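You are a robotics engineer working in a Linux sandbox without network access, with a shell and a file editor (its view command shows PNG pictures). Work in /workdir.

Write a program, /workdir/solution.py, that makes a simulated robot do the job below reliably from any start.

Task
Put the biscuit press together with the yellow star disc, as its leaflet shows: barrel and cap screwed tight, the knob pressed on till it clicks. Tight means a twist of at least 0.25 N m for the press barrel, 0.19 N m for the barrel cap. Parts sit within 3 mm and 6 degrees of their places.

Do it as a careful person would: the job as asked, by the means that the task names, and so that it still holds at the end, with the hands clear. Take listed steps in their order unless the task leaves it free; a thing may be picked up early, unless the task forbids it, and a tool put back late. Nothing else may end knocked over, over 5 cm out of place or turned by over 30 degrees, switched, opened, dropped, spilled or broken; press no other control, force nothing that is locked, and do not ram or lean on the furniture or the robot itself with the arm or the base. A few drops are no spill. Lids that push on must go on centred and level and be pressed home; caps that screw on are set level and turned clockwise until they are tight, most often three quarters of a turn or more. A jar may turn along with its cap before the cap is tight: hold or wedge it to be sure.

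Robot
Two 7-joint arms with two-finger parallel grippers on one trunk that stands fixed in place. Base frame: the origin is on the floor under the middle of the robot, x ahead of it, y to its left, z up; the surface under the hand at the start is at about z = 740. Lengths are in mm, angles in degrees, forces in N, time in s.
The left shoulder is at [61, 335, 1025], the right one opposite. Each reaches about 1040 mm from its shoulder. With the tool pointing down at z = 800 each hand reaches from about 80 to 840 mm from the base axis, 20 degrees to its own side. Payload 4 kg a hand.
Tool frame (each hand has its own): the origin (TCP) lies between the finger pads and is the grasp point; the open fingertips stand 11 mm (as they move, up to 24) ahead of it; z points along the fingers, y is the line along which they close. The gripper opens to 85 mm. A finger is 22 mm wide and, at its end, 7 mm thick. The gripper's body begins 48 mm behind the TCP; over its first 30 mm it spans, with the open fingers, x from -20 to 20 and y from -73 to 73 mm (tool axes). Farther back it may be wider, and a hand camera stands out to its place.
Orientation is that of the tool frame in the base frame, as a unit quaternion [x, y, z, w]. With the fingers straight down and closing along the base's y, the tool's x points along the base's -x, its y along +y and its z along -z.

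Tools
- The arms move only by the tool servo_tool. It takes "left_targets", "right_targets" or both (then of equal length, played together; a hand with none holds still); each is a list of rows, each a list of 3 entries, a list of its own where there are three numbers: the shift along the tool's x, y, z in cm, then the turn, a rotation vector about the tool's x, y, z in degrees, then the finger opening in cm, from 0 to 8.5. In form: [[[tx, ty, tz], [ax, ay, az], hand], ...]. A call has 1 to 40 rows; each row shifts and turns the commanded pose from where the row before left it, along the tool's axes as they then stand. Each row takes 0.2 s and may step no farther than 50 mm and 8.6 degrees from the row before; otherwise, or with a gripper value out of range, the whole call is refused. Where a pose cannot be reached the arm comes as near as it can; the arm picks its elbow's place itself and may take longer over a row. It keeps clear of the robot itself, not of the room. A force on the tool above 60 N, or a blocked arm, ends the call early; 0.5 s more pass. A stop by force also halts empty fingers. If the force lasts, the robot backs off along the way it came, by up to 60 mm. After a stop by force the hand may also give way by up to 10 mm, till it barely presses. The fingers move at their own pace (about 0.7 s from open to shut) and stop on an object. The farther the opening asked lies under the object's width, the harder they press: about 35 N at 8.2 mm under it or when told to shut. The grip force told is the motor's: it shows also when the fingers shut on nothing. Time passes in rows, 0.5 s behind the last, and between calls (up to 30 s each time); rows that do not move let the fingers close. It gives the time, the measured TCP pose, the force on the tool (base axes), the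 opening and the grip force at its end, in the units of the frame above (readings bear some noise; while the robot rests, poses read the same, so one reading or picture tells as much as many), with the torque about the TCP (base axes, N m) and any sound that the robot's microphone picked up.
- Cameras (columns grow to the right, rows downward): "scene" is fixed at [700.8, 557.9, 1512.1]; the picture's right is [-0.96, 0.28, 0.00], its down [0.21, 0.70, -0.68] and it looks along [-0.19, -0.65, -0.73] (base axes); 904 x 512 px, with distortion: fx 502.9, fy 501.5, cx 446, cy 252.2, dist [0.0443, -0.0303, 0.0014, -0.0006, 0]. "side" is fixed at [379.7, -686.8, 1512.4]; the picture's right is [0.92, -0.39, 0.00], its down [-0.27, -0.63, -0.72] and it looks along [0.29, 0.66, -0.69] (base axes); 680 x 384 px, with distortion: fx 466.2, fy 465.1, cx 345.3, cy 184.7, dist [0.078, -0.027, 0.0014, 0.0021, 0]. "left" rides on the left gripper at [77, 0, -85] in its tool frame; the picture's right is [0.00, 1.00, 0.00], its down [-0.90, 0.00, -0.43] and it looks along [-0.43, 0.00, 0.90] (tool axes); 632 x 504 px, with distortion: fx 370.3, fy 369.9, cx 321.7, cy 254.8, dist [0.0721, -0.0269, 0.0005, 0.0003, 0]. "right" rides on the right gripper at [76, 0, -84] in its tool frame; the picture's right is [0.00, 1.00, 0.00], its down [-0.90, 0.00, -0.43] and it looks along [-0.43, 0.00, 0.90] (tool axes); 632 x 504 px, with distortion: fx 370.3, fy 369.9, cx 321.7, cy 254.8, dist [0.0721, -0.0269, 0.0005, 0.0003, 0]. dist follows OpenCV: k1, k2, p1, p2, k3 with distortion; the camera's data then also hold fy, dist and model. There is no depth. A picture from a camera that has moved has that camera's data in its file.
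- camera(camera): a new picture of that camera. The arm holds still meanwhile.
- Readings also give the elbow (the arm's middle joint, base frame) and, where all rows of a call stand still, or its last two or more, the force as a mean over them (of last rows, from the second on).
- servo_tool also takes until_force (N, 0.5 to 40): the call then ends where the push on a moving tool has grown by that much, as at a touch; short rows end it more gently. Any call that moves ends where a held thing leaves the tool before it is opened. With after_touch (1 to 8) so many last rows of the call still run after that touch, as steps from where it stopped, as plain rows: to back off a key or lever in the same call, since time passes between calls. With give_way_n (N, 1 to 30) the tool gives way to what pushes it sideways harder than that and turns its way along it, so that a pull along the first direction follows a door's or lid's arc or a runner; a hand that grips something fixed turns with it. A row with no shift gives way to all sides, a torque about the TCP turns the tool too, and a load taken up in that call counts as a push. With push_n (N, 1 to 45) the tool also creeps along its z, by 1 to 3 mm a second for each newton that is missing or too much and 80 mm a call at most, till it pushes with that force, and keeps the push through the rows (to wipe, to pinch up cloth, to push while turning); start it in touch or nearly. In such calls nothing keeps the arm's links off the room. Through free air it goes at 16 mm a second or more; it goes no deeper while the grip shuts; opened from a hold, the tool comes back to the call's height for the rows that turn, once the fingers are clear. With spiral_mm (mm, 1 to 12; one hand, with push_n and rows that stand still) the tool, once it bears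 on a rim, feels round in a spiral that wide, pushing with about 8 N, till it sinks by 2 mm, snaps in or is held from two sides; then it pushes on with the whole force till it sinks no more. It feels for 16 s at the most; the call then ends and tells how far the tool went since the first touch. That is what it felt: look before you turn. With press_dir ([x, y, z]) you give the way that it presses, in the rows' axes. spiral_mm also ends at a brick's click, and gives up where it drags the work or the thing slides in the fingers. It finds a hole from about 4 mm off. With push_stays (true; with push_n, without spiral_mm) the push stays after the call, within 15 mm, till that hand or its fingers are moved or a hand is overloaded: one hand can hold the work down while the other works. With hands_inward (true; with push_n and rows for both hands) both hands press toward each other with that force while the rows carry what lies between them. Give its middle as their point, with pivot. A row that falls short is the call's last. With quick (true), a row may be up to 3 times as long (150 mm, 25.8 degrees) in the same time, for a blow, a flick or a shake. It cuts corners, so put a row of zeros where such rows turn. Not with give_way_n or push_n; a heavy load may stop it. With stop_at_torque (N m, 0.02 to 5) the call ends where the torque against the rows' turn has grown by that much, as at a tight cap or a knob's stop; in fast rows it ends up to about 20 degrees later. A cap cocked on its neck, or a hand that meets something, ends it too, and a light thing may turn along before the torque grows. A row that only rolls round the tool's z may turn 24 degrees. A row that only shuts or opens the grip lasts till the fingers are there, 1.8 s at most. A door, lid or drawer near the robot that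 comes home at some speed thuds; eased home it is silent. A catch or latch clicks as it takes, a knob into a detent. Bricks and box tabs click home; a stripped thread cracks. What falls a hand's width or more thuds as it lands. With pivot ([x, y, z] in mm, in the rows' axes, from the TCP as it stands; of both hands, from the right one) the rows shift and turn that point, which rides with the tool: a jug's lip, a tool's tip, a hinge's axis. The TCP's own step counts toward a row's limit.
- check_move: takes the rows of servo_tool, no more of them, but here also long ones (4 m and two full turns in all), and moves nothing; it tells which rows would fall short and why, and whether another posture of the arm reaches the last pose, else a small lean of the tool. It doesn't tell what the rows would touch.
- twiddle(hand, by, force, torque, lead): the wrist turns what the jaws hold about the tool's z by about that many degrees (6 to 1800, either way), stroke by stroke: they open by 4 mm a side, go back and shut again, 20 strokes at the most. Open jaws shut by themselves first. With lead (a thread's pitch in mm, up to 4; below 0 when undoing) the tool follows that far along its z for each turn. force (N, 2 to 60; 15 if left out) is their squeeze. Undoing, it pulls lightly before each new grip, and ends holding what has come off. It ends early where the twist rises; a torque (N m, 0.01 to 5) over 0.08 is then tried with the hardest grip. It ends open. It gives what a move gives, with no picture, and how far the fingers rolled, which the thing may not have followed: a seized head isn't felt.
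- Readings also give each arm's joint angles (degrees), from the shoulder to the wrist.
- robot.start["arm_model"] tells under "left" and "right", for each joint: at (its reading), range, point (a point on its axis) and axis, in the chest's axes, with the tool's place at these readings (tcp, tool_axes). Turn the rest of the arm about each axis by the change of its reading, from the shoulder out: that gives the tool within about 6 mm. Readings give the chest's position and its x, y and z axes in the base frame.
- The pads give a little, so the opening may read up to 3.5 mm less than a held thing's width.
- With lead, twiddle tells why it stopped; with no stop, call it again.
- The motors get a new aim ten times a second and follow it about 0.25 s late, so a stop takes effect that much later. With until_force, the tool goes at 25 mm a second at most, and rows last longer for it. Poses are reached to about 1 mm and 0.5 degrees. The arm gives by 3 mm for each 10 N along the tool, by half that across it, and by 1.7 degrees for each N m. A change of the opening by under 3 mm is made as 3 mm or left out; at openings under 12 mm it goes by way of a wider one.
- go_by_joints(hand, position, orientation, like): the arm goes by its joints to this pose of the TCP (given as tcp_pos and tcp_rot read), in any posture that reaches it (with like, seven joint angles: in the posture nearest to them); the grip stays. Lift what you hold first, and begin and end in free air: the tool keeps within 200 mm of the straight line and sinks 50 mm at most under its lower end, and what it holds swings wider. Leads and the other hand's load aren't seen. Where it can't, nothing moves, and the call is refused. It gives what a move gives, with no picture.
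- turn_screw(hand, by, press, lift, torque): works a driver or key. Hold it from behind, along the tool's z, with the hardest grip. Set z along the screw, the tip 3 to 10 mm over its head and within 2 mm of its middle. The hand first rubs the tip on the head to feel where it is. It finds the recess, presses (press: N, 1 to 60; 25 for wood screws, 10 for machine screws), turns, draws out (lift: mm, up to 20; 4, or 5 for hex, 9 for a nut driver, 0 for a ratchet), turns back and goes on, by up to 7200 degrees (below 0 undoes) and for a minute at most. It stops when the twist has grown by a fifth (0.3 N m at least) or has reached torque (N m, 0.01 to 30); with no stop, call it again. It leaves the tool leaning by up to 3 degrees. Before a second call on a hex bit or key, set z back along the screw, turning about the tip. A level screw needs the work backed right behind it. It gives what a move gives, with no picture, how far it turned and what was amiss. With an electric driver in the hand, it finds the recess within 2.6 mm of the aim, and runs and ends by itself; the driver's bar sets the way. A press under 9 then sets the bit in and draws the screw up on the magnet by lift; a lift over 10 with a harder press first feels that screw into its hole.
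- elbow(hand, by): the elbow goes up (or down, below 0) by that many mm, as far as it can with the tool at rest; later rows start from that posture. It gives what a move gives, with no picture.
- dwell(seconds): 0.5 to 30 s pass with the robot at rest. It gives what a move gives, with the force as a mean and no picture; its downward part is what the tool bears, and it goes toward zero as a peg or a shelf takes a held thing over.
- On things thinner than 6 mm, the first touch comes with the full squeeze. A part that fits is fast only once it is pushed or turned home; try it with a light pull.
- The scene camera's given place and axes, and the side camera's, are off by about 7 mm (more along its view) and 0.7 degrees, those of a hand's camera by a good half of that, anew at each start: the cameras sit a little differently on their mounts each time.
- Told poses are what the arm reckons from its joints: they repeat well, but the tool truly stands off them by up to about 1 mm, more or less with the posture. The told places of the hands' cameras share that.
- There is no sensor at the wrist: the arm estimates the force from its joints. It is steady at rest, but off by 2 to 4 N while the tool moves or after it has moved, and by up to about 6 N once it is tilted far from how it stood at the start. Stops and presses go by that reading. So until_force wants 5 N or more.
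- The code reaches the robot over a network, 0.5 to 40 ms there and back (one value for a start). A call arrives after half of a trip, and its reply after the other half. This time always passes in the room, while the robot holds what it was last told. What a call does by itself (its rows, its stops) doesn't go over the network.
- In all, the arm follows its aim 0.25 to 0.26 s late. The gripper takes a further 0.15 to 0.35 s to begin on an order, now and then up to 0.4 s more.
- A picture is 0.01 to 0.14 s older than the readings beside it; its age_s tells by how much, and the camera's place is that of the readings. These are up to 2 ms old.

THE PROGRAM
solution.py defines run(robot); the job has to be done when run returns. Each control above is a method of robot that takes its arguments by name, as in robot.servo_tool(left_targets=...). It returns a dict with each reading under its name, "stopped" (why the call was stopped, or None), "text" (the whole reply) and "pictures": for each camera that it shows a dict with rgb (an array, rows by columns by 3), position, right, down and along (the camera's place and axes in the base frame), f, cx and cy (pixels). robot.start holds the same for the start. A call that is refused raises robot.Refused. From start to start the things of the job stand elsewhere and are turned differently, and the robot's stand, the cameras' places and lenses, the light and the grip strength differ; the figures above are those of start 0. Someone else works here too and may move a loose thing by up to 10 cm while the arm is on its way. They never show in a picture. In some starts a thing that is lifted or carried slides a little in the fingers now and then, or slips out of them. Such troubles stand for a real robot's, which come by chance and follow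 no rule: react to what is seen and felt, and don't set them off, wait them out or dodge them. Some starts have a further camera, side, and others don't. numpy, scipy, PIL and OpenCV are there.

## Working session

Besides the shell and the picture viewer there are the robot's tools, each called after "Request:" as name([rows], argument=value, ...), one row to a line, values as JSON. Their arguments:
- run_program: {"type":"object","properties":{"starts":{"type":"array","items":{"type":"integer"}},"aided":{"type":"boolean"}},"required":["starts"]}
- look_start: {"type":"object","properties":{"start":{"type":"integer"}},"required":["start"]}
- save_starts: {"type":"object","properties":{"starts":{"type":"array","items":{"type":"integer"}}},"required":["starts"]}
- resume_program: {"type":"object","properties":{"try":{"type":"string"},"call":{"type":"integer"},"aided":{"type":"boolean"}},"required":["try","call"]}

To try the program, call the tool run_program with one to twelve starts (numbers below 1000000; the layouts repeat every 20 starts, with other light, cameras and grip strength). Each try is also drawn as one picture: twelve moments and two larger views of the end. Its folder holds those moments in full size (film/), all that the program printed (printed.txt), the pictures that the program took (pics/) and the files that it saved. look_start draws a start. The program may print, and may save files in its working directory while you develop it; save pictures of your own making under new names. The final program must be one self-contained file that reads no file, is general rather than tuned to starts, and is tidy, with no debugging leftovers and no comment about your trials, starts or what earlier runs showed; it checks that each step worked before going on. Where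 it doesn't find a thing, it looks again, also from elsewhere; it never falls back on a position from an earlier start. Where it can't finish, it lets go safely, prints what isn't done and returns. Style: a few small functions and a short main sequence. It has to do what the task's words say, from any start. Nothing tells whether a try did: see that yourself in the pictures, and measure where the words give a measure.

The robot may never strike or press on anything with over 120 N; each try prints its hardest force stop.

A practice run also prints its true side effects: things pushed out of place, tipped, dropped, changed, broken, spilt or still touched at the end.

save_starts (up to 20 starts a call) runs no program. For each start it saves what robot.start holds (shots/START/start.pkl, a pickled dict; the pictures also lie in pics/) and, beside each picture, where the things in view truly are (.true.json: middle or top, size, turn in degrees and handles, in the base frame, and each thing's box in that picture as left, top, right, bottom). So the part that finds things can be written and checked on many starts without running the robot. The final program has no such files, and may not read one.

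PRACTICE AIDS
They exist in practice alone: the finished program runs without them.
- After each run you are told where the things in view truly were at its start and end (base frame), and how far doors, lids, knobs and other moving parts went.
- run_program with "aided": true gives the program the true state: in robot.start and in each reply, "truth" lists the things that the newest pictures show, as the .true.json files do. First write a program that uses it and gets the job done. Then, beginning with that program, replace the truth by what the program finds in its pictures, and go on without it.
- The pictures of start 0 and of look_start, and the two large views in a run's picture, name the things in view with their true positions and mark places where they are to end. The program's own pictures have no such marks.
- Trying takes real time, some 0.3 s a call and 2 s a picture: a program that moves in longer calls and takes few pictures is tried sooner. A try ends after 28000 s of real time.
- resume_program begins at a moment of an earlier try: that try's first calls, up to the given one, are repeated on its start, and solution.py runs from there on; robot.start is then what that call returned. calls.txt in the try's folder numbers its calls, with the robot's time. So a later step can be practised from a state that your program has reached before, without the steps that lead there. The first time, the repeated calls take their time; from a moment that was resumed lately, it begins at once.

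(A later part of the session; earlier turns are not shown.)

```bash
cd /workdir; ls; ls src dev; cat dev/build.sh; wc -l src/*; cat dev/exp.py
```

```text
dev
pics
runs
shots
solution.py
src
start0
dev:
all.py
build.sh
cam.py
data.py
data2.py
ed.py
exp.py
fk.py
footer.py
hops.py
layouts.py
lg.sh
lib0.py
load.py
m1.png
m2.png
m3.png
mont.py
s1.txt
shape.py
shape2.py
shape3.py
sum.py
t1.py
t10.py
t11.py
t12.py
t13.py
t14.py
t15.py
t16.py
t17.py
t18.py
t19.py
t2.py
t20.py
t21.py
t22.py
t23.py
t24.py
t25.py
t26.py
t27.py
t3.py
t4.py
t5.py
t6.py
t7.py
t8.py
t9.py
v.py
v0.py

src:
10_geometry.py
20_vision.py
30_arm.py
40_table.py
50_handling.py
60_steps.py
#!/bin/bash
# build.sh [final] [extra.py]: concatenates the pieces into solution.py
cd /workdir
cat src/[0-9]*.py > solution.py
if [ "$1" != final ]; then cat dev/footer.py "$@" >> solution.py; fi
python3 -c "import solution" && wc -l solution.py; rm -rf __pycache__
  172 src/10_geometry.py
  316 src/20_vision.py
  202 src/30_arm.py
  226 src/40_table.py
  162 src/50_handling.py
  304 src/60_steps.py
 1382 total
import random as _rnd
_done=set(); _DROP=(FOOT,DISC,PLUNGER,CAP,KNOB)
_send=Arm.send
def _dropping(self,rows,**stops):
    if self.part in _DROP and self.part not in _done and len(rows)>=7 and not stops:
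        _done.add(self.part); r=_rnd.Random(int(self.pose.p[0]*100)); k=r.randrange(2,len(rows))
        z=[[0,0,0],[0,0,0],8.5]
        rows=rows[:k]+[[q[0],q[1],8.5] for q in rows[k:k+3]]+[z]
        self.reply=self.robot.servo_tool(**{self.side+'_targets':rows[-40:]})
        print('dropped',self.part.name,self.pose.p.round()); _L('DROPPED',self.part.name)
        return _send(self,[[[0,0,0],[0,0,0],self.asked/10]]) or _send(self,[[[0,0,0],[0,0,0],self.asked/10]])
    return _send(self,rows,**stops)
Arm.send=_dropping
```

```bash
cd /workdir; cat src/10_geometry.py src/20_vision.py
```

```text
"""Puts the biscuit press together: foot, yellow disc, barrel, plunger, cap, knob.

Lengths are in mm and angles in degrees. Poses are given in the base frame, lowered so
that the table is at z = 0. A part's pose is the middle of its underside, z along its axis.
"""
import contextlib
import copy
import functools
import itertools
import operator
import re
from collections import namedtuple

import cv2
import numpy as np
from scipy.ndimage import maximum_filter1d
from scipy.spatial.transform import Rotation

X, Y, UP = np.eye(3)
DOWN = np.diag([-1.0, 1.0, -1.0])


class Trouble(Exception):
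    """A move or a step did not come out as meant."""


# ---------------------------------------------------------------- geometry

def unit(v):
    return v / (np.linalg.norm(v) + 1e-12)


def flat(v):
    return np.asarray(v) * [1, 1, 0]


def spin(rotvec):
    return cv2.Rodrigues(np.radians(np.asarray(rotvec, float)))[0]


def rotvec_of(R):
    return Rotation.from_matrix(R).as_rotvec(degrees=True)


def angle(a, b):
    return np.degrees(np.arctan2(np.linalg.norm(np.cross(a, b)), a @ b))


def swing(a, b):
    """The rotation vector of the shortest turn from direction a to direction b."""
    return unit(np.cross(a, b)) * angle(a, b)


def bearing(v):
    return np.degrees(np.arctan2(v[1], v[0]))


class Pose:
    def __init__(self, p, R=np.eye(3)):
        self.p, self.R, self.axis = np.array(p, float), R, R[:, 2]

    def __matmul__(self, other):
        if isinstance(other, Pose):
            return Pose(self @ other.p, self.R @ other.R)
        return self.p + np.asarray(other) @ self.R.T

    def inv(self):
        return Pose(-self.R.T @ self.p, self.R.T)

    def shifted(self, v):
        return Pose(self.p + v, self.R)

    def turned(self, rotvec, about):
        turn = spin(rotvec)
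        return Pose(about + turn @ (self.p - about), turn @ self.R)


def apart(a, b):
    """How far two poses lie apart; a degree counts as 1.5 mm."""
    return max(np.linalg.norm(a.p - b.p), 1.5 * np.linalg.norm(rotvec_of(a.R.T @ b.R)))


# ---------------------------------------------------------------- the parts

# hue: None for white or clear; pieces: convex bodies of revolution, as (height, radius) rings;
# grip: height at which it is held; over: how far the fingertips pass that point;
# seat: height of its underside in the finished press; rests: (tilt, height) of the ways it can lie;
# hollow: whether one looks into it, which tells foot from cap; veil: clear pieces that may hide its outline.
TEAL, YELLOW, ORANGE = (160, 200), (47, 66), (12, 26)
Part = namedtuple('Part', 'name hue pieces width grip over seat rests hollow veil', defaults=(None, ()))
FOOT = Part('foot', TEAL, (((0, 28.75), (24.4, 28.75)),), 57.6, 12, 8, 0, ((0, 0),), True)
DISC = Part('yellow disc', YELLOW, (((0, 23.55), (4.4, 23.55)),), 46.3, 3.2, 2, 12, ((0, 19), (0, 0)))
BARREL = Part('barrel', None, (((0, 22.4), (1.2, 23.4), (113.8, 23.4), (115, 22.4)),),
              46.5, 102, 10, 17, ((90, 23.4), (0, 0)))
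PLUNGER = Part('plunger', None, (((0, 19.7), (9.7, 19.7)), ((10, 5), (136, 5)), ((136, 3.8), (147, 3.8))),
               10, 131, 8, 17, ((0, 0), (96.5, 20.5)))
CAP = Part('cap', TEAL, (((0, 28.4), (12.6, 28.4), (14, 27)), ((14, 10), (20, 10))),
           56.8, 7, 5, 122, ((0, 0), (180, 20), (90, 28.4)), False)
KNOB = Part('knob', ORANGE, (((0, 12), (14, 12)), ((11, 12), (16, 17.8), (23, 18), (27.2, 14.8), (28.5, 7))),
            35.6, 21, 10, 154, ((0, 0), (180, 28.5), (71, 11.3), (90, 18)))
PARTS = (FOOT, DISC, BARREL, PLUNGER, CAP, KNOB)
END_FOR_END = Pose(UP * 115, spin(X * 180))


def height_of(part):
    return part.pieces[-1][-1][0]


def radius_of(part):
    return max(r for piece in part.pieces for _, r in piece)


def middle_of(part, pose):
    return pose @ (UP * height_of(part) / 2)


def rings(piece, count=64):
    a = np.arange(count) * 2 * np.pi / count
    return np.concatenate([np.c_[r * np.cos(a), r * np.sin(a), np.full(count, z)] for z, r in piece])


@functools.cache
def body_of(part):
    """Points all over the part, about a centimetre apart."""
    levels = []
    for heights, radii in (np.transpose(piece) for piece in part.pieces):
        for z in np.linspace(heights[0], heights[-1], int(np.ptp(heights) / 12) + 2):
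            levels.append((z, np.interp(z, heights, radii)))
    return rings(levels + [(height_of(part), radius_of(part) / 8)], 16)


def fingertip(opening):
    """How far the fingertips stand ahead of the TCP."""
    return np.interp(opening, [10, 36, 47, 58, 85], [24.2, 22.9, 21.5, 19.4, 11])


def hand_boxes(opening):
    """The hand as boxes (low corner, high corner) in the tool frame; the four finger boxes come first."""
    y, z = opening / 2, fingertip(opening)
    finger = [((-11, y, z - 14), (11, y + 8, z)), ((-14, y, z - 48), (14, y + 17, z - 14))]
    mirrored = [((a[0], -b[1], a[2]), (b[0], -a[1], b[2])) for a, b in finger]
    knuckle = max(y + 31, 58)
    return np.array(finger + mirrored + [
        ((-20, y, -95), (20, knuckle, z - 42)), ((-20, -knuckle, -95), (20, -y, z - 42)),
        ((-20, -50, -100), (20, 50, -48)), ((-54, -20, -120), (0, 20, -82)),
        ((-44, -44, -350), (44, 44, -100)), ((35, -48, -170), (80, 48, -135)),
        ((70, -15, -115), (102, 15, -83))], float)


def corners(boxes):
    pick = np.array(list(itertools.product((False, True), repeat=3)))
    return np.where(pick, boxes[..., 1:, :], boxes[..., :1, :]).reshape(-1, 3)


def gap(boxes, tool, points):
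    """The least distance between boxes that ride on the tool and points in the room."""
    local = (points[np.hypot(*(points - tool.p).T[:2]) < 320] - tool.p) @ tool.R
    out = np.maximum(boxes[:, :1] - local, local - boxes[:, 1:]).clip(0)
    return np.sqrt((out ** 2).sum(2).min(initial=1e4))


def overreach(boxes, tool):
    """How far the hand stands into the back of the table, where the leaflets lean."""
    x, _, z = (tool @ corners(boxes)).T
    return np.max((x - 0.3 * z - 745)[z < 290], initial=0)


def hand_turn(yaw, lean=0):
    """The tool's orientation: fingers down, leaned about the closing line, then turned about the vertical."""
    return spin(UP * yaw) @ spin(Y * lean) @ DOWN


# ---------------------------------------------------------------- seeing

def sample(image, uv):
    uv = np.atleast_3d(uv.astype(np.float32).T).T
    if not uv.size:
        return np.zeros(uv.shape[:2] + image.shape[2:], image.dtype)
    return cv2.remap(image, uv[..., 0], uv[..., 1], cv2.INTER_LINEAR, borderMode=cv2.BORDER_REPLICATE)


def camera_pose(picture, table):
    axes = np.array([picture['right'], picture['down'], picture['along']]).T
    return Pose(np.array(picture['position']) - UP * table, Rotation.from_matrix(axes).as_matrix())


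def tint(rgb, glare, hue):
    """How strongly each pixel shows the hue. In bright light strong colours drift, teal pales and yellow washes out."""
    hues, low, high = cv2.cvtColor(rgb, cv2.COLOR_RGB2HSV)[..., 0], rgb.min(2), rgb.max(2)
    strength = (high - low) / (high + 25)
    off = hues - hues.clip(hue[0], hue[1] + 50 * (strength - 0.45).clip(0, 0.15))
    if hue == TEAL:
        strength *= (low / 50 - 1).clip(1, 3)
    level = np.minimum(strength, 0.5) * np.exp(-0.5 * (off / 6) ** 2)
    if hue == ORANGE:  # it bleeds into the dark around it
        level *= (1.5 * (high - low) / (cv2.dilate(high - low, np.ones((7, 7))) + 1)).clip(0, 1)
    return level + 0.25 * cv2.GaussianBlur(glare, (0, 0), 0.7) * (hue == YELLOW)


class View:
    """One picture of a hand camera, with the camera's and the tool's pose."""

    def __init__(self, picture, arm):
        rgb = picture['rgb'].astype(np.float32)
        pixels = rgb[:300:4, ::4].reshape(-1, 3) + 1
        cast = np.median(pixels / pixels.mean(1, keepdims=True), axis=0).astype(np.float32)
        self.rgb, self.glare = rgb / cast, (rgb[..., :2].min(2) / 25 - 9).clip(0, 1)
        self.told = camera_pose(picture, arm.table)
        self.camera, self.tool = self.told @ arm.camera_error, self.told @ arm.mount.inv()
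        self.K = np.array([[picture['f'], 0, picture['cx']],
                           [0, picture.get('fy', picture['f']), picture['cy']], [0, 0, 1]])
        self.dist = np.array(picture.get('dist', np.zeros(5)), float)
        self.doubt, self.maps = arm.camera_doubt, {}
        self.clear = np.zeros(rgb.shape[:2], np.uint8)
        self.clear[4:-22, 4:-4] = 1
        for box in hand_boxes(arm.opening)[:6]:
            self.hide(self.tool @ corners(np.maximum(box, [-99, -99, -40])))

    def project(self, points):
        q = (points - self.camera.p) @ self.camera.R
        x, y = np.moveaxis(q[..., :2] / np.maximum(q[..., 2:], 1), -1, 0).clip(-1.3, 1.3)
        k1, k2, p1, p2, k3 = self.dist
        r = x * x + y * y
        grow = 1 + r * (k1 + r * (k2 + r * k3))
        xy = np.stack([x * grow + 2 * p1 * x * y + p2 * (r + 2 * x * x),
                       y * grow + 2 * p2 * x * y + p1 * (r + 2 * y * y)], -1)
        return xy * self.K.diagonal()[:2] + self.K[:2, 2]

    def on_level(self, uv, z):
        """Where the ray through a pixel meets the height z."""
        ray = self.camera.R @ np.append(cv2.undistortPoints(uv.reshape(1, 1, 2), self.K, self.dist), 1)
        return self.camera.p + ray * (z - self.camera.p[2]) / ray[2]

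    def hide(self, points):
        """Marks the picture as blocked by the convex body with these corners."""
        hull = cv2.convexHull(self.project(points).round().astype(np.int32))
        cv2.fillConvexPoly(self.clear, hull, 0)

    def behind(self, things):
        """This view, blocked by the given (part, pose) pairs."""
        view = copy.copy(self)
        view.clear = self.clear.copy()
        for part, pose in things:
            for piece in part.pieces:
                view.hide(pose @ rings([(z, r + 1.5) for z, r in piece], 24))
        return view

    def shows(self, uv):
        return sample(self.clear, uv).reshape(uv.shape[:-1]) > 0

    def likeness(self, hue):
        """How much each pixel looks like a part of this hue, or like a pale one."""
        if hue not in self.maps:
            rgb = cv2.GaussianBlur(self.rgb, (0, 0), 0.7)
            self.maps[hue] = np.log(rgb.min(2) + 20) if hue is None else tint(rgb, self.glare, hue)
        return self.maps[hue]

    def from_above(self, image, z):
        """An image of this view, laid onto the grid of table spots at height z."""
        uv = self.project(SPOTS + UP * z)
        return sample(image, uv), self.shows(uv)


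CELL = 4
SPOTS = np.stack(np.meshgrid(np.arange(240, 880, CELL), np.arange(-560, 480, CELL), [0], indexing='ij'), -1)[:, :, 0]
Sight = namedtuple('Sight', 'pose score share')
score_of = operator.attrgetter('score')


def outline(view, part, pose, spacing=2.5):
    """Points of the part's silhouette (part frame) and their outward normals in the picture."""
    hulls = []
    for piece in part.pieces + part.veil:
        points = rings(piece)
        uv = view.project(pose @ points).astype(np.float32)
        order = cv2.convexHull(uv, returnPoints=False)[:, 0]
        step = np.roll(uv[order], -1, 0) - uv[order]
        length = np.linalg.norm(step, axis=1) + 1e-6
        hulls.append((points[order], uv[order], step, length, step[:, ::-1] * [1, -1] / length[:, None]))
    found = []
    for points, uv, step, length, normal in hulls[:len(part.pieces)]:
        ends = np.cumsum(length)
        along = np.arange(0, ends[-1], spacing)
        i = np.searchsorted(ends, along)
        part_way = (1 - (ends[i] - along) / length[i])[:, None]
        at = uv[i] + step[i] * part_way
        free = np.ones(len(at), bool)
        for k, (_, other, _, _, out) in enumerate(hulls):
            if other is not uv:
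                shines_through = (k >= len(part.pieces)) & (np.arange(len(at)) % 4 == 0)
                free &= shines_through | ((at @ out.T - (other * out).sum(1)).max(1) > 2)
        on_part = points[i] + (np.roll(points, -1, 0) - points)[i] * part_way
        found.append(np.c_[on_part, normal[i]][free])
    found = np.concatenate(found)
    return found[:, :3], found[:, 3:]


def edges(view, part, pose, reach):
    """Outline points and normals, the edge found by each, and whether it is seen and whether it is sharp."""
    points, normal = outline(view, part, pose)
    uv = view.project(pose @ points)
    steps = np.arange(-reach - 2.5, reach + 2.6, 0.5)
    lines = uv[:, None] + normal[:, None] * steps[:, None]
    level = sample(view.likeness(part.hue), lines)
    fall = level[:, 2:-8] - level[:, 8:-2]
    crest = (fall >= maximum_filter1d(fall, 5)) & (fall > np.maximum(0.05, 0.25 * fall.max(1, keepdims=True)))
    crest[:, [0, -1]] = False
    best = np.argmax(crest * np.arange(fall.shape[1]), axis=1)
    each = np.arange(len(best))
    across = sample(view.rgb, lines)[each[:, None], best[:, None] + np.arange(11)]
    across = across - across[:, -2:].mean(1, keepdims=True)
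    inner = across[:, :2].mean(1)
    inside = np.einsum('ijk,ik->ij', across, inner) / ((inner ** 2).sum(1, keepdims=True) + 1e-3)
    offset = steps[best + 5] + ((inside.clip(-0.2, 1.2).sum(1) - 5.5) / 2).clip(-1, 1)
    seen = view.shows(uv - normal * 2)
    return points, normal, uv + normal * offset[:, None], seen, seen & crest.any(1)


def misfit(view, pose, points, normal, edge):
    return ((view.project(pose @ points) - edge) * normal).sum(1)


def solve(residuals, x, scale, rounds=3):
    """Robust least squares. x counts in standard deviations and is drawn to zero."""
    for _ in range(rounds):
        r = residuals(x)
        J = np.stack([(residuals(x + step) - r) / 0.01 for step in 0.01 * np.eye(len(x))], 1)
        weighted = J.T / (1 + (r / scale) ** 2)
        x = x - np.linalg.solve(weighted @ J + np.eye(len(x)), weighted @ r + x)
    return x


def fit(view, part, guess, slack, axes=np.eye(3), reach=5):
    """Fits the part's silhouette. slack: how far it may shift and turn along and about the given axes."""
    slack, x = np.array(slack, float), np.zeros(6)
    pivot = guess @ (UP * part.grip)

    def placed(x):
        return guess.turned(axes @ (x * slack)[3:], pivot).shifted(axes @ (x * slack)[:3])

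    for reach in [r for r in (18, 9, 5, 3, 2) if r <= reach]:
        points, normal, edge, seen, sharp = edges(view, part, placed(x), reach)
        if sharp.sum() < 8:
            return Sight(guess, 0, seen.sum() / max(len(seen), 1))
        found = points[sharp], normal[sharp], edge[sharp]
        x = solve(lambda x: misfit(view, placed(x), *found), x, reach / 3)
    good = np.abs(misfit(view, placed(x), *found)) < 1
    plausible = np.exp(-0.3 * max(np.abs(x).max() - 2.5, 0) ** 2)
    return Sight(placed(x), plausible * good.sum() / seen.sum(), seen.mean())


def slide(view, part, guess, radius):
    """Shifts the guess over the table, within radius, to where its outline best meets edges."""
    if ('slope', part.hue) not in view.maps:
        smooth = cv2.GaussianBlur(view.likeness(part.hue), (0, 0), 1.3)
        view.maps['slope', part.hue] = cv2.merge(np.gradient(smooth)[::-1])
    middle = middle_of(part, guess)
    scale = view.K[0, 0] / np.linalg.norm(middle - view.camera.p)
    points, normal = outline(view, part, guess, 5 * scale)
    steps = np.linspace(-radius * scale, radius * scale, 2 * int(min(radius * scale / 2, 20)) + 3)
    shifts = np.stack(np.meshgrid(steps, steps), -1).reshape(-1, 2)
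    uv = view.project(guess @ points) + shifts[:, None]
    slope = sample(view.maps['slope', part.hue], uv) * view.shows(uv)[..., None]
    outward = -np.einsum('ijk,jk->ij', slope, normal)
    along = np.abs(np.einsum('ijk,jk->ij', slope, normal[:, ::-1] * [1, -1]))
    strength = np.tanh((outward - along).clip(0) / 0.03).sum(1) / max(len(points), 1)
    best = np.argmax(strength)
    return strength[best], guess.shifted(view.on_level(view.project(middle) + shifts[best], middle[2]) - middle)


def has_star(view, pose):
    """Whether a circle round the disc's middle crosses six points of a hole."""
    circle = sample(view.rgb, view.project(pose @ rings([(height_of(DISC), 8)], 48)))[0]
    waves = np.linalg.norm(np.fft.rfft(circle, axis=0), axis=1)
    return waves[6] > 0.6 * np.linalg.norm(waves[1:])


def has_colour(view, part, pose):
    """Whether the inside of the outline suits the part: its hue or none, a star in a pale disc, open only in the foot."""
    points, normal = outline(view, part, pose)
    within = view.project(pose @ points) - 2.5 * normal
    within = within[view.shows(within)]
    if len(within) < 10:
        return False
    rgb, like = sample(view.rgb, within)[0], np.median(sample(view.likeness(part.hue), within))
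    strength = np.percentile(np.ptp(rgb, axis=1) / (rgb.max(1) + 25), 60)
    if part.hue is None:
        return strength < 0.2
    if part is DISC:
        return min(like, strength) > 0.3 or like > 0.08 and has_star(view, pose)
    if like < 0.22 or part.hollow is None:
        return like > 0.22
    inner, rim = (view.project(pose @ rings([ring])) for ring in ((30 if part.veil else 13, 15), (part.pieces[0][1][0], 26.5)))
    teal = view.likeness(TEAL) * (view.rgb.max(2) + 25)
    inner, rim = (sample(teal, uv)[0][view.shows(uv)] for uv in (inner, rim))
    if min(len(inner), len(rim)) <= 20:
        return bool(part.veil)
    return (np.mean(inner < 0.5 * np.percentile(rim, 60)) > 0.2) == part.hollow


def in_view(view, part, pose):
    """The share of the part that the picture would show."""
    return view.shows(view.project(pose @ body_of(part))).mean()


def refit(view, part, guess, radius=12):
    """The part resting as in guess, but up to radius away from it."""
    if in_view(view, part, guess) < 0.3:
        return Sight(guess, 0, 0)
    lying = abs(guess.axis[2]) < 0.7
    slack, near = [10, 10, view.doubt + 0.8, 0, 0, 8 * lying], slide(view, part, guess, radius)[1]
    sight = fit(view, part, near, slack)
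    for pose, reach in ((near, 9), (near, 18), (guess, 9)):
        if sight.score < 0.85:
            sight = max(sight, fit(view, part, pose, slack, reach=reach), key=score_of)
    way = middle_of(part, sight.pose) - view.camera.p if view.doubt else UP
    level = sight.pose.shifted(way * (guess.p[2] - sight.pose.p[2]) / way[2])
    return Sight(level, sight.score * has_colour(view, part, sight.pose), sight.share)


def leaning(view, part, guess):
    """The part near the guess, propped up at any slant. Where its distance is in doubt, it is taken to touch the table."""
    tilts = [0 * X] + [spin(UP * yaw) @ X * 22 for yaw in range(0, 360, 90)]
    sight = max((fit(view, part, guess.turned(tilt, middle_of(part, guess)), [10, 10, 10, 15, 15, 15], reach=9)
                 for tilt in tilts), key=score_of)
    pose = Pose(sight.pose.p, spin(swing(guess.axis, sight.pose.axis)) @ guess.R)
    lowest = (pose @ body_of(part))[:, 2].min()
    score = (sight.score - 0.05) * (-2.5 - view.doubt < lowest < 26 and has_colour(view, part, pose))
    way = middle_of(part, pose) - view.camera.p
    return Sight(pose.shifted(-way * lowest / way[2]) if view.doubt else pose, score, sight.share)


def at_rest(part, pose):
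    """Whether the part lies in one of the ways that it can on a flat top."""
    return any(abs(angle(pose.axis, UP) - tilt) + abs(pose.p[2] - z) < 1 for tilt, z in part.rests)


def blobs(view, part, count):
    """Spots on the table that stand out in the part's colour, the strongest first."""
    level, shown = view.from_above(view.likeness(part.hue), 15)
    weight = shown.astype(np.float32)
    near, wide = (cv2.GaussianBlur(level * weight, (0, 0), s / CELL) / (cv2.GaussianBlur(weight, (0, 0), s / CELL) + 1e-3)
                  for s in (13, 34))
    rise = (near - wide) * weight
    peak = (rise >= cv2.dilate(rise, np.ones((13, 13)))) & (rise > 0.03)
    return SPOTS[peak][np.argsort(-rise[peak])][:count]


def search(view, part, fallen):
    """All places where this picture seems to show the part at rest, the likeliest first."""
    guesses = []
    for spot, (tilt, z) in itertools.product(blobs(view, part, 6 if part.hue else 14), part.rests):
        lying = 45 < tilt < 135
        back = height_of(part) / 2 if part is not PLUNGER else 5
        tries = []
        for yaw in range(0, 180 if part is BARREL else 360, 12) if lying else [0]:
            R = spin(UP * yaw) @ spin(Y * tilt)
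            tries.append(slide(view, part, Pose(spot + UP * z - flat(R[:, 2]) * back, R), 15 + 0.4 * back * lying))
        guesses.append(max(tries, key=lambda t: t[0]))
    guesses.sort(key=lambda t: -t[0])
    sights = [refit(view, part, pose, 8) for strength, pose in guesses[:2 + 2 * len(part.rests)] if strength > 0.2]
    sights = sorted((s for s in sights if s.share > 0.6), key=score_of, reverse=True)
    sights += [leaning(view, part, s.pose) for s in sights[:3] if fallen and s.score < 0.9]
    return sorted(sights, key=score_of, reverse=True)


def camera_error_from(sightings):
    """The offset of a camera from its told place that makes all (view, pose) sightings of the foot agree."""
    found = []
    for view, pose in sightings:
        sight = fit(view, FOOT, Pose(pose.p), [10, 10, 10, 0, 0, 0], reach=9)
        points, normal, edge, _, sharp = edges(view, FOOT, sight.pose, 2)
        found.append((copy.copy(view), points[sharp], normal[sharp], edge[sharp]))
    middle = np.median([flat(pose.p) for _, pose in sightings], axis=0)

    def unpack(x):
        return Pose(x[:3] * [4, 4, 7], spin(x[3:6] * 0.4)), Pose(middle + [10 * x[6], 10 * x[7], 0])

    def residuals(x):
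        error, foot = unpack(x)
        for view, *_ in found:
            view.camera = view.told @ error
        return np.concatenate([misfit(view, foot, *rest) / 4 for view, *rest in found])

    x = solve(residuals, solve(residuals, np.zeros(8), 10), 0.2)
    return *unpack(x), 4 * np.percentile(np.abs(residuals(x)), 85)
```

```bash
cd /workdir; cat src/30_arm.py src/40_table.py
```

```text
# ---------------------------------------------------------------- one arm

class Arm:
    UPPER, FORE, WRIST, NEAREST, FARTHEST = 420, 314, 309.5, 335, 724
    AT_EASE = [-23, 17, 0, 97, 0, 66, 84]

    def __init__(self, robot, side):
        self.robot, self.side, self.reply = robot, side, robot.start
        self.sign = 1 if side == 'left' else -1
        self.table, self.asked = 740.0, 85.0
        self.shoulder = np.array([61, 335 * self.sign, 1025 - self.table])
        self.mount = self.pose.inv() @ camera_pose(robot.start['pictures'][side], self.table)
        self.camera_error, self.camera_doubt = Pose([0, 0, 0]), 7
        self.part = self.hold = None
        self.hold_unsure = self.clicked = False
        self.parking = Pose([440, 500 * self.sign, 275], hand_turn(120 * self.sign))

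    def read(self, name):
        return np.array(self.reply[f'{self.side}_{name}'], float)

    @property
    def pose(self):
        return Pose(self.read('tcp_pos') - UP * self.table, Rotation.from_quat(self.read('tcp_rot')).as_matrix())

    @property
    def opening(self):
        return float(self.read('gripper_width'))

    @property
    def joints(self):
        return self.read('joint angles')

    @property
    def tangled(self):
        """Whether shoulder or wrist has flipped over, or a joint is at its end."""
        return min(self.joints[1], self.joints[5]) < 0 or np.abs(self.joints).max() > 173

    @property
    def pinch(self):
        """The point of the held part's axis that lies between the pads, in the tool frame."""
        return self.hold.p + self.hold.axis * ((UP * (fingertip(self.part.width) - 10) - self.hold.p) @ self.hold.axis)

    def grips(self, width):
        return width - 4 < self.opening < width + 3

    def boxes(self, opening=None):
        """The hand, with what it holds."""
        boxes = hand_boxes(self.asked if opening is None else opening)
        if not self.part:
            return boxes
        held = (self.hold @ body_of(self.part)).reshape(-1, 16, 3)
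        return np.concatenate([hand_boxes(self.part.width), np.stack([held.min(1), held.max(1)], 1)])

    def look(self):
        return View(self.robot.camera(camera=self.side)['pictures'][self.side], self)

    def stretch(self, tool):
        return tool.p - self.WRIST * tool.axis - self.shoulder

    def elbow_for(self, tool):
        """The elbow at its highest, from the shoulder."""
        out = self.stretch(tool)
        length = np.linalg.norm(out)
        lift = np.arccos(np.clip((self.UPPER ** 2 + length ** 2 - self.FORE ** 2) / (2 * self.UPPER * length), -1, 1))
        return spin(unit(np.cross(out, UP)) * np.degrees(lift)) @ out * self.UPPER / length

    def wrist(self, tool):
        """Twist, bend and roll of the wrist with the elbow at its highest. The last joint reads 180 less the roll."""
        out, across = self.stretch(tool), tool.R[:, 1]
        forearm = out - self.elbow_for(tool)
        hinge = np.cross(forearm, tool.axis)
        roll = self.sign * bearing([across @ hinge, np.cross(across, hinge) @ tool.axis])
        return angle(np.cross(UP, out), hinge), angle(forearm, tool.axis), (roll + 20) % 360 - 20

    def reaches(self, tool):
        out = self.stretch(tool)
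        if not self.NEAREST < np.linalg.norm(out) < self.FARTHEST or self.elbow_for(tool) @ unit(flat(out)) < 50:
            return False
        twist, bend, roll = self.wrist(tool)
        return twist < 110 and 25 < bend < 112 and 0 < roll < 320

    def effort(self, tool):
        """A rough price for taking this pose: travel, lean and joints near their ends count."""
        stretch, (twist, bend, roll) = np.linalg.norm(self.stretch(tool)), self.wrist(tool)
        return (np.linalg.norm(tool.p - self.pose.p) / 100 + abs(roll + self.joints[6] - 180) / 80 + abs(roll - 150) / 40
                + angle(tool.axis, -UP) / 3 + max(stretch - 670, 400 - stretch, 0) / 10 + max(twist - 45, 0) / 4
                + max(55 - bend, bend - 95, 0) / 2 + max(30 - roll, roll - 295, 0) / 2)

    def drawn_in(self, tool):
        """The pose, pulled level toward the shoulder as far as the arm's length demands."""
        out = self.stretch(tool)
        over = np.linalg.norm(flat(out)) - np.sqrt((self.FARTHEST + 3) ** 2 - out[2] ** 2)
        return tool.shifted(-unit(flat(out)) * max(over, 0))

    def between(self, start, goal, step, turn):
        """Poses from after start up to goal, turning the way round that the wrist can follow."""
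        ends = []
        for tool in (start, goal):
            lean = swing(-UP, tool.axis)
            yaw = bearing(spin(-lean) @ -tool.R[:, 0])
            wound = bearing(tool.p - self.shoulder) + self.sign * self.wrist(tool)[2]
            ends.append(np.r_[tool.p, yaw + 360 * round((wound - yaw) / 360), lean])
        change = ends[1] - ends[0]
        count = int(max(np.linalg.norm(change[:3]) / step, np.linalg.norm(change[3:]) / turn)) + 1
        way = [ends[0] + change * i / count for i in range(1, count)]
        return [self.drawn_in(Pose(x[:3], spin(x[4:]) @ hand_turn(x[3]))) for x in way] + [goal]

    def rows(self, goals, step=38, turn=7.5, longest=(48, 8.4)):
        rows, last = [], self.pose
        for goal in goals:
            for pose in self.between(last, goal, step, turn):
                change, last = last.inv() @ pose, pose
                shift, rotvec = change.p, rotvec_of(change.R)
                count = int(max(np.linalg.norm(shift) / longest[0], np.linalg.norm(rotvec) / longest[1])) + 1
                for i in range(count):
                    rows.append([list(spin(rotvec * i / count).T @ shift / count / 10), list(rotvec / count), self.asked / 10])
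            rows.append([[0, 0, 0], [0, 0, 0], self.asked / 10])
        return rows

    def can(self, goals):
        rows = self.rows(goals, 140, 28, (999, 99))[:40]
        return 'every row is in reach' in self.robot.check_move(**{self.side + '_targets': rows})['text']

    def send(self, rows, **stops):
        """Plays the rows; tells whether they were stopped."""
        for i in range(0, len(rows), 40):
            self.reply = self.robot.servo_tool(**{self.side + '_targets': rows[i:i + 40]}, **stops)
            self.clicked |= bool(re.search('heard.*(snap|click)', self.reply['text']))
            if self.part and not self.grips(self.part.width):
                raise Trouble(f'the {self.part.name} slipped out of the fingers')
            if self.reply['stopped']:
                return True
        return False

    def move(self, *goals, within=3, step=38, **stops):
        """Goes through the goals, and for the last one again if it is missed by that many mm."""
        for _ in range(2):
            if self.send(self.rows(goals, step), **stops):
                raise Trouble(f'the {self.side} arm was stopped: {self.reply["stopped"]}')
            goals = goals[-1:]
            if not within < apart(self.pose, goals[0]) < 25:
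                break
        if apart(self.pose, goals[0]) > 8:
            raise Trouble(f'the {self.side} arm fell short')

    def trim(self, goal, within=0.55):
        """The joints move in small jerks: inches on till the tool, or the underside of what it holds, is in place."""
        point = self.hold.p if self.part else np.zeros(3)
        for _ in range(8):
            off = goal @ point - self.pose @ point
            if np.linalg.norm(off * [1, 1, 0.6]) < within:
                break
            self.send(self.rows([self.pose.shifted(off / 2)]))

    def unwind(self, joint):
        """Rolls the wrist to this reading of its last joint."""
        by = self.sign * (joint - self.joints[6])
        count = int(abs(by) / 20) + 1
        self.send([[[0, 0, 0], [0, 0, by / count], self.asked / 10]] * count)

    def rise(self, by):
        self.send(self.rows([self.drawn_in(self.pose.shifted(UP * by))], step=20))

    def touch(self, depth, force=6):
        """Lowers the tool till it meets something; tells whether it did."""
        return self.send(self.rows([self.pose.shifted(-UP * depth)], step=max(1.5, depth / 38)), until_force=force)

    def lower(self, expected, depth):
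        """Lowers the tool till it bears, twice if it stops over the expected height; tells whether it got there."""
        end = self.pose.p[2] - depth
        self.touch(depth)
        if self.pose.p[2] > expected:
            self.touch(self.pose.p[2] - end)
        return self.pose.p[2] <= expected

    def torque(self):
        """The twist about the vertical that the tool bears at rest."""
        self.reply = self.robot.dwell(seconds=0.5)
        return self.read('ft_torque')[2]

    def fingers(self, opening):
        self.asked = float(np.clip(opening, 0, 85))
        self.send([[[0, 0, 0], [0, 0, 0], self.asked / 10]])
        self.send([[[0, 0, 0], [0, 0, 0], self.asked / 10]])

    def let_go(self, opening):
        self.part = self.hold = None
        self.fingers(opening)

    def raise_elbow(self):
        """The elbow drifts down as the arm moves about; this brings it back up."""
        if abs(self.joints[2]) > 25:
            self.reply = self.robot.elbow(hand=self.side, by=300)

    def untangle(self):
        """Goes high and then to the parking place, in the posture that leaves the joints most room."""
        self.rise(max(290 - self.pose.p[2], 0))
        place, turn = self.parking.p + UP * self.table, Rotation.from_matrix(self.parking.R).as_quat()
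        with contextlib.suppress(self.robot.Refused):
            self.reply = self.robot.go_by_joints(hand=self.side, position=list(place), orientation=list(turn), like=self.AT_EASE)


# ---------------------------------------------------------------- the table: what is where, and the ways over it

LOOKOUTS = ((630, -240), (630, 130), (480, -60), (740, -60), (540, -400), (480, 240), (740, -330), (740, 260), (340, 0))
SURE = 0.68


def price(arm, tool, boxes, points):
    """The arm's effort for this pose, and more for coming near the points or the leaflets."""
    if not arm.reaches(tool) or (tool @ corners(boxes[:11]))[:, 2].min() < 0.5:
        return np.inf
    return arm.effort(tool) + 200 / (gap(boxes, tool, points) + 1) + overreach(boxes, tool) / 3


class Table:
    def __init__(self, robot):
        self.arms = [Arm(robot, 'left'), Arm(robot, 'right')]
        self.troubles = Trouble, robot.Refused
        self.first_views = [View(robot.start['pictures'][arm.side], arm) for arm in self.arms]
        self.places, self.clutter = {}, np.zeros((0, 3))
        self.hints, self.doubted = [], set()       # where lost parts were last; parts that a glance has missed
        self.fallen = set()                        # parts that have been dropped and may lean on something
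        self.chosen, self.unlucky = [], []         # the tool pose last chosen; those after which trouble came
        self.site, self.fitted = None, []          # where the press is built; the parts on the foot
        self.together = False                      # both hands are at the press
        self.ends_known = self.threaded = False    # it is known which end of the barrel goes down; it has taken the thread

    def other(self, arm):
        return self.arms[arm is self.arms[0]]

    def missing(self):
        elsewhere = [*self.places, *self.fitted, *(arm.part for arm in self.arms)]
        return [part for part in PARTS if part not in elsewhere]

    def lose(self, part, near):
        self.places.pop(part, None)
        self.hints.append(flat(near))
        self.ends_known &= part is not BARREL

    def seat(self, part):
        return self.places[FOOT].shifted(UP * part.seat)

    def things(self, but=()):
        """(part, pose) of all parts on the table, the fitted ones included."""
        things = list(self.places.items()) + [(part, self.seat(part)) for part in self.fitted if FOOT in self.places]
        return [thing for thing in things if thing[0] not in but]

    def model(self, part, whole=False):
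        """What to look for. The barrel veils the foot that it stands in; from afar the foot shows along with the cap."""
        covered = BARREL in self.fitted or BARREL in self.places and self.places[BARREL].p[2] > 100
        if part is not FOOT or not covered:
            return part
        foot = FOOT._replace(veil=(((27, 22), (132, 23.4)),))
        cap = tuple((z + CAP.seat + 2.5, r) for z, r in CAP.pieces[0])
        return foot._replace(pieces=FOOT.pieces + (cap,) * whole, hollow=None) if CAP in self.fitted else foot

    def search(self, view, part):
        return search(view, self.model(part, whole=True), part in self.fallen)

    def obstacles(self, but=()):
        return np.concatenate([self.clutter] + [pose @ body_of(part) for part, pose in self.things(but)])

    def unblocked(self, view, arm, part, pose):
        """The view without what stands between the camera and this part."""
        def distance(thing):
            return np.linalg.norm(middle_of(*thing) - view.camera.p)

        others = self.things([part] + [inner for inner in self.fitted[:3] if part is FOOT])
        held = [(arm.part, view.tool @ arm.hold)] if arm.part else []
        return view.behind(held + [thing for thing in others if distance(thing) < distance((part, pose))])

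    def look(self, arm):
        """Takes a picture, brings the places of the parts in it up to date and drops those that are gone."""
        view = arm.look()
        for part, pose in list(self.places.items()):
            model, part_view = self.model(part), self.unblocked(view, arm, part, pose)
            if in_view(part_view, model, pose) < 0.7 or np.linalg.norm(pose.p - view.camera.p) > 450:
                continue
            sight = refit(part_view, model, pose, 15 + view.doubt)
            if sight.score < (0.85 if part in self.fallen else SURE):
                sights = [s for s in self.search(view, part) if np.linalg.norm(s.pose.p - pose.p) < 190]
                sight = sights[0] if sights and sights[0].score > 0.82 else sight
            if sight.score > 0.6:
                self.places[part] = sight.pose
            elif sight.score < 0.3 and part not in self.doubted:
                self.doubted.add(part)
                self.lose(part, pose.p)
        return view

    def see(self, arm, view, part, least=0.6):
        """The exact pose of a part that should be in this view."""
        if self.missing():
            raise Trouble(f'the {self.missing()[0].name} is no longer where it was')
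        pose = self.places[part]
        sight = refit(self.unblocked(view, arm, part, pose), self.model(part), pose, 8 + 2 * view.doubt)
        if sight.score < least or sight.share < 0.3:
            self.lose(part, pose.p)
            raise Trouble(f'the {part.name} is not seen where it was')
        self.places[part] = sight.pose
        return sight.pose

    def find(self, arm, part, least=0.6):
        return self.see(arm, self.look(arm), part, least)

    def route(self, arm, goal, opening=None):
        """Up, over and down to the goal, no higher than the things on the way demand or the other hand allows."""
        other, boxes = self.other(arm), arm.boxes(opening)
        hand = other.pose @ np.concatenate([np.linspace(*corners(box).reshape(2, 4, 3), 6) for box in other.boxes()]).reshape(-1, 3)
        points = np.concatenate([self.obstacles(), hand])
        floor = max([190 if part in (FOOT, PLUNGER, BARREL) else 60 for part in self.missing()], default=0)
        ends = raised = [arm.pose, goal]
        allowed = max(overreach(boxes, end) for end in ends) + 5
        for z in range(50, 400, 25):
            higher = [arm.drawn_in(end.shifted(UP * max(z - end.p[2], 0))) for end in ends]
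            if any(gap(boxes, tool, hand) < min(gap(boxes, end, hand), 20) for tool, end in zip(higher, ends)):
                break
            raised = higher
            if all(gap(boxes, tool, points) > 22 and (tool @ corners(boxes))[:, 2].min() > floor + 25
                   and overreach(boxes, tool) < allowed for tool in raised[:1] + arm.between(*raised, 25, 12)):
                break
        return [tool for tool, end in zip(raised, ends) if tool.p[2] > end.p[2] + 1] + [goal]

    def park(self, arm):
        if apart(arm.pose, arm.parking) > 30:
            arm.move(*self.route(arm, arm.parking), within=8)
            arm.raise_elbow()

    def make_way(self, arm):
        if not self.together:
            self.park(self.other(arm))

    def untangle(self, arm):
        for each in (self.other(arm), arm):
            with contextlib.suppress(*self.troubles):
                self.park(each)
        arm.untangle()

    def go(self, arm, goal, opening=None):
        self.make_way(arm)
        way = self.route(arm, goal, max(arm.asked, opening or 0))
        if opening is not None:
            arm.asked = opening
        arm.move(*way, within=6)
        arm.raise_elbow()

    def choose(self, options, what):
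        """The cheapest of the (price, arm, poses, ...) options whose poses the arm can really go through."""
        def total(option):
            return option[0] + sum(max(25 - apart(option[2][-1], tool) / 3, 0) for tool in self.unlucky)

        for arm in self.arms:
            if arm.tangled and not arm.part:
                self.untangle(arm)
        for _, arm, poses, *rest in sorted((option for option in options if option[0] < np.inf), key=total)[:16]:
            self.make_way(arm)
            if arm.can(self.route(arm, poses[0]) + list(poses[1:])):
                self.chosen = poses[-1:]
                return arm, poses, *rest
        raise Trouble(f'there is no way to {what}')

    def look_over(self, spot, earlier):
        """Looks at a spot from high up, from another side than the earlier views."""
        options = []
        for arm, yaw, lean in itertools.product(self.arms, range(0, 360, 20), (0, 15, -15, 30, -30)):
            R = hand_turn(yaw, lean)
            camera = np.r_[spot[:2], 0] - R @ unit(np.array([-0.28, 0, 1])) * 400
            tool = Pose(camera - R @ arm.mount.p, R)
            if arm.reaches(tool) and tool.p[2] > 240 and not overreach(arm.boxes(), tool):
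                same = sum(max(150 - np.linalg.norm(camera - view.camera.p), 0) for view in earlier)
                options.append((arm.effort(tool) + same / 5 + 40 * bool(arm.part), arm, [tool]))
        arm, (tool,) = self.choose(options, 'look over the table')
        self.go(arm, tool, None if arm.part else 85)
        view = self.look(arm)
        return view.behind([(arm.part, view.tool @ arm.hold)] if arm.part else [])

    def survey(self):
        """Looks for the missing parts till each shows at the same place in two pictures."""
        views, self.first_views, guesses = self.first_views, [], {part: [] for part in PARTS}
        spots = itertools.cycle(LOOKOUTS)
        for turn in range(12):
            unsure = [self.weigh(part, guesses[part], views) for part in self.missing()]
            if not self.missing():
                self.hints.clear()
                return self.note_clutter(views)
            unsure = [spot for spot in unsure if spot is not None and turn >= 2 and turn % 3]
            spot = self.hints.pop() if self.hints else unsure[0] if unsure else next(spots)
            views.append(self.look_over(np.clip(spot[:2], (330, -450), (760, 350)), views))
        self.fallen.update(self.missing())
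        raise Trouble(f'the {self.missing()[0].name} is nowhere to be seen')

    def weigh(self, part, guesses, views):
        """Tests all guesses for a part in all views. Places the part, or gives the spot worth another look."""
        model = self.model(part, whole=True)
        for view in views:
            if ('searched', part) not in view.maps:
                view.maps['searched', part] = True
                guesses += [(s.pose, {}) for s in self.search(view, part) if s.score > 0.55 and not any(
                    np.linalg.norm(flat(middle_of(part, s.pose) - middle_of(*thing))) < 25 for thing in self.things())]
        for (pose, sights), view in itertools.product(guesses, views):
            if view not in sights:
                sights[view] = refit(view, model, pose, 12 + 2 * view.doubt)
        support = [sum(s.share * (s.score - 0.45 - np.linalg.norm(s.pose.p - pose.p) / 120 - 0.1 * (pose.axis[2] < -0.7))
                       for s in sights.values() if s.share > 0.6) for pose, sights in guesses]
        if max(support, default=0) <= 0:
            return None
        pose, sights = guesses[np.argmax(support)]
        good = [s for s in sights.values() if s.share > 0.6 and s.score > SURE]
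        if len(good) > 1:
            self.places[part] = max(good, key=lambda s: s.score * s.share).pose
            return None
        return middle_of(part, pose)

    def note_clutter(self, views):
        """Keeps the spots where something coloured lies that is no part of the press."""
        if len(self.clutter) or not views:
            return
        votes = np.zeros(SPOTS.shape[:2])
        for view in views:
            chroma, shown = view.from_above(np.ptp(view.rgb, axis=2) / (view.rgb.max(2) + 25), 15)
            votes += np.where(chroma > 0.17, 1, -0.9) * shown
        spots = SPOTS[::2, ::2][cv2.morphologyEx(np.uint8(votes > 0), cv2.MORPH_OPEN, np.ones((3, 3)))[::2, ::2] > 0]
        for part, pose in self.things():
            body = pose @ body_of(part)
            spots = spots[np.linalg.norm(spots[:, None] - flat(body), axis=2).min(1) > (4 if part is DISC else 22)]
        self.clutter = spots + UP * 22 * (spots[:, :1] < 760)
```

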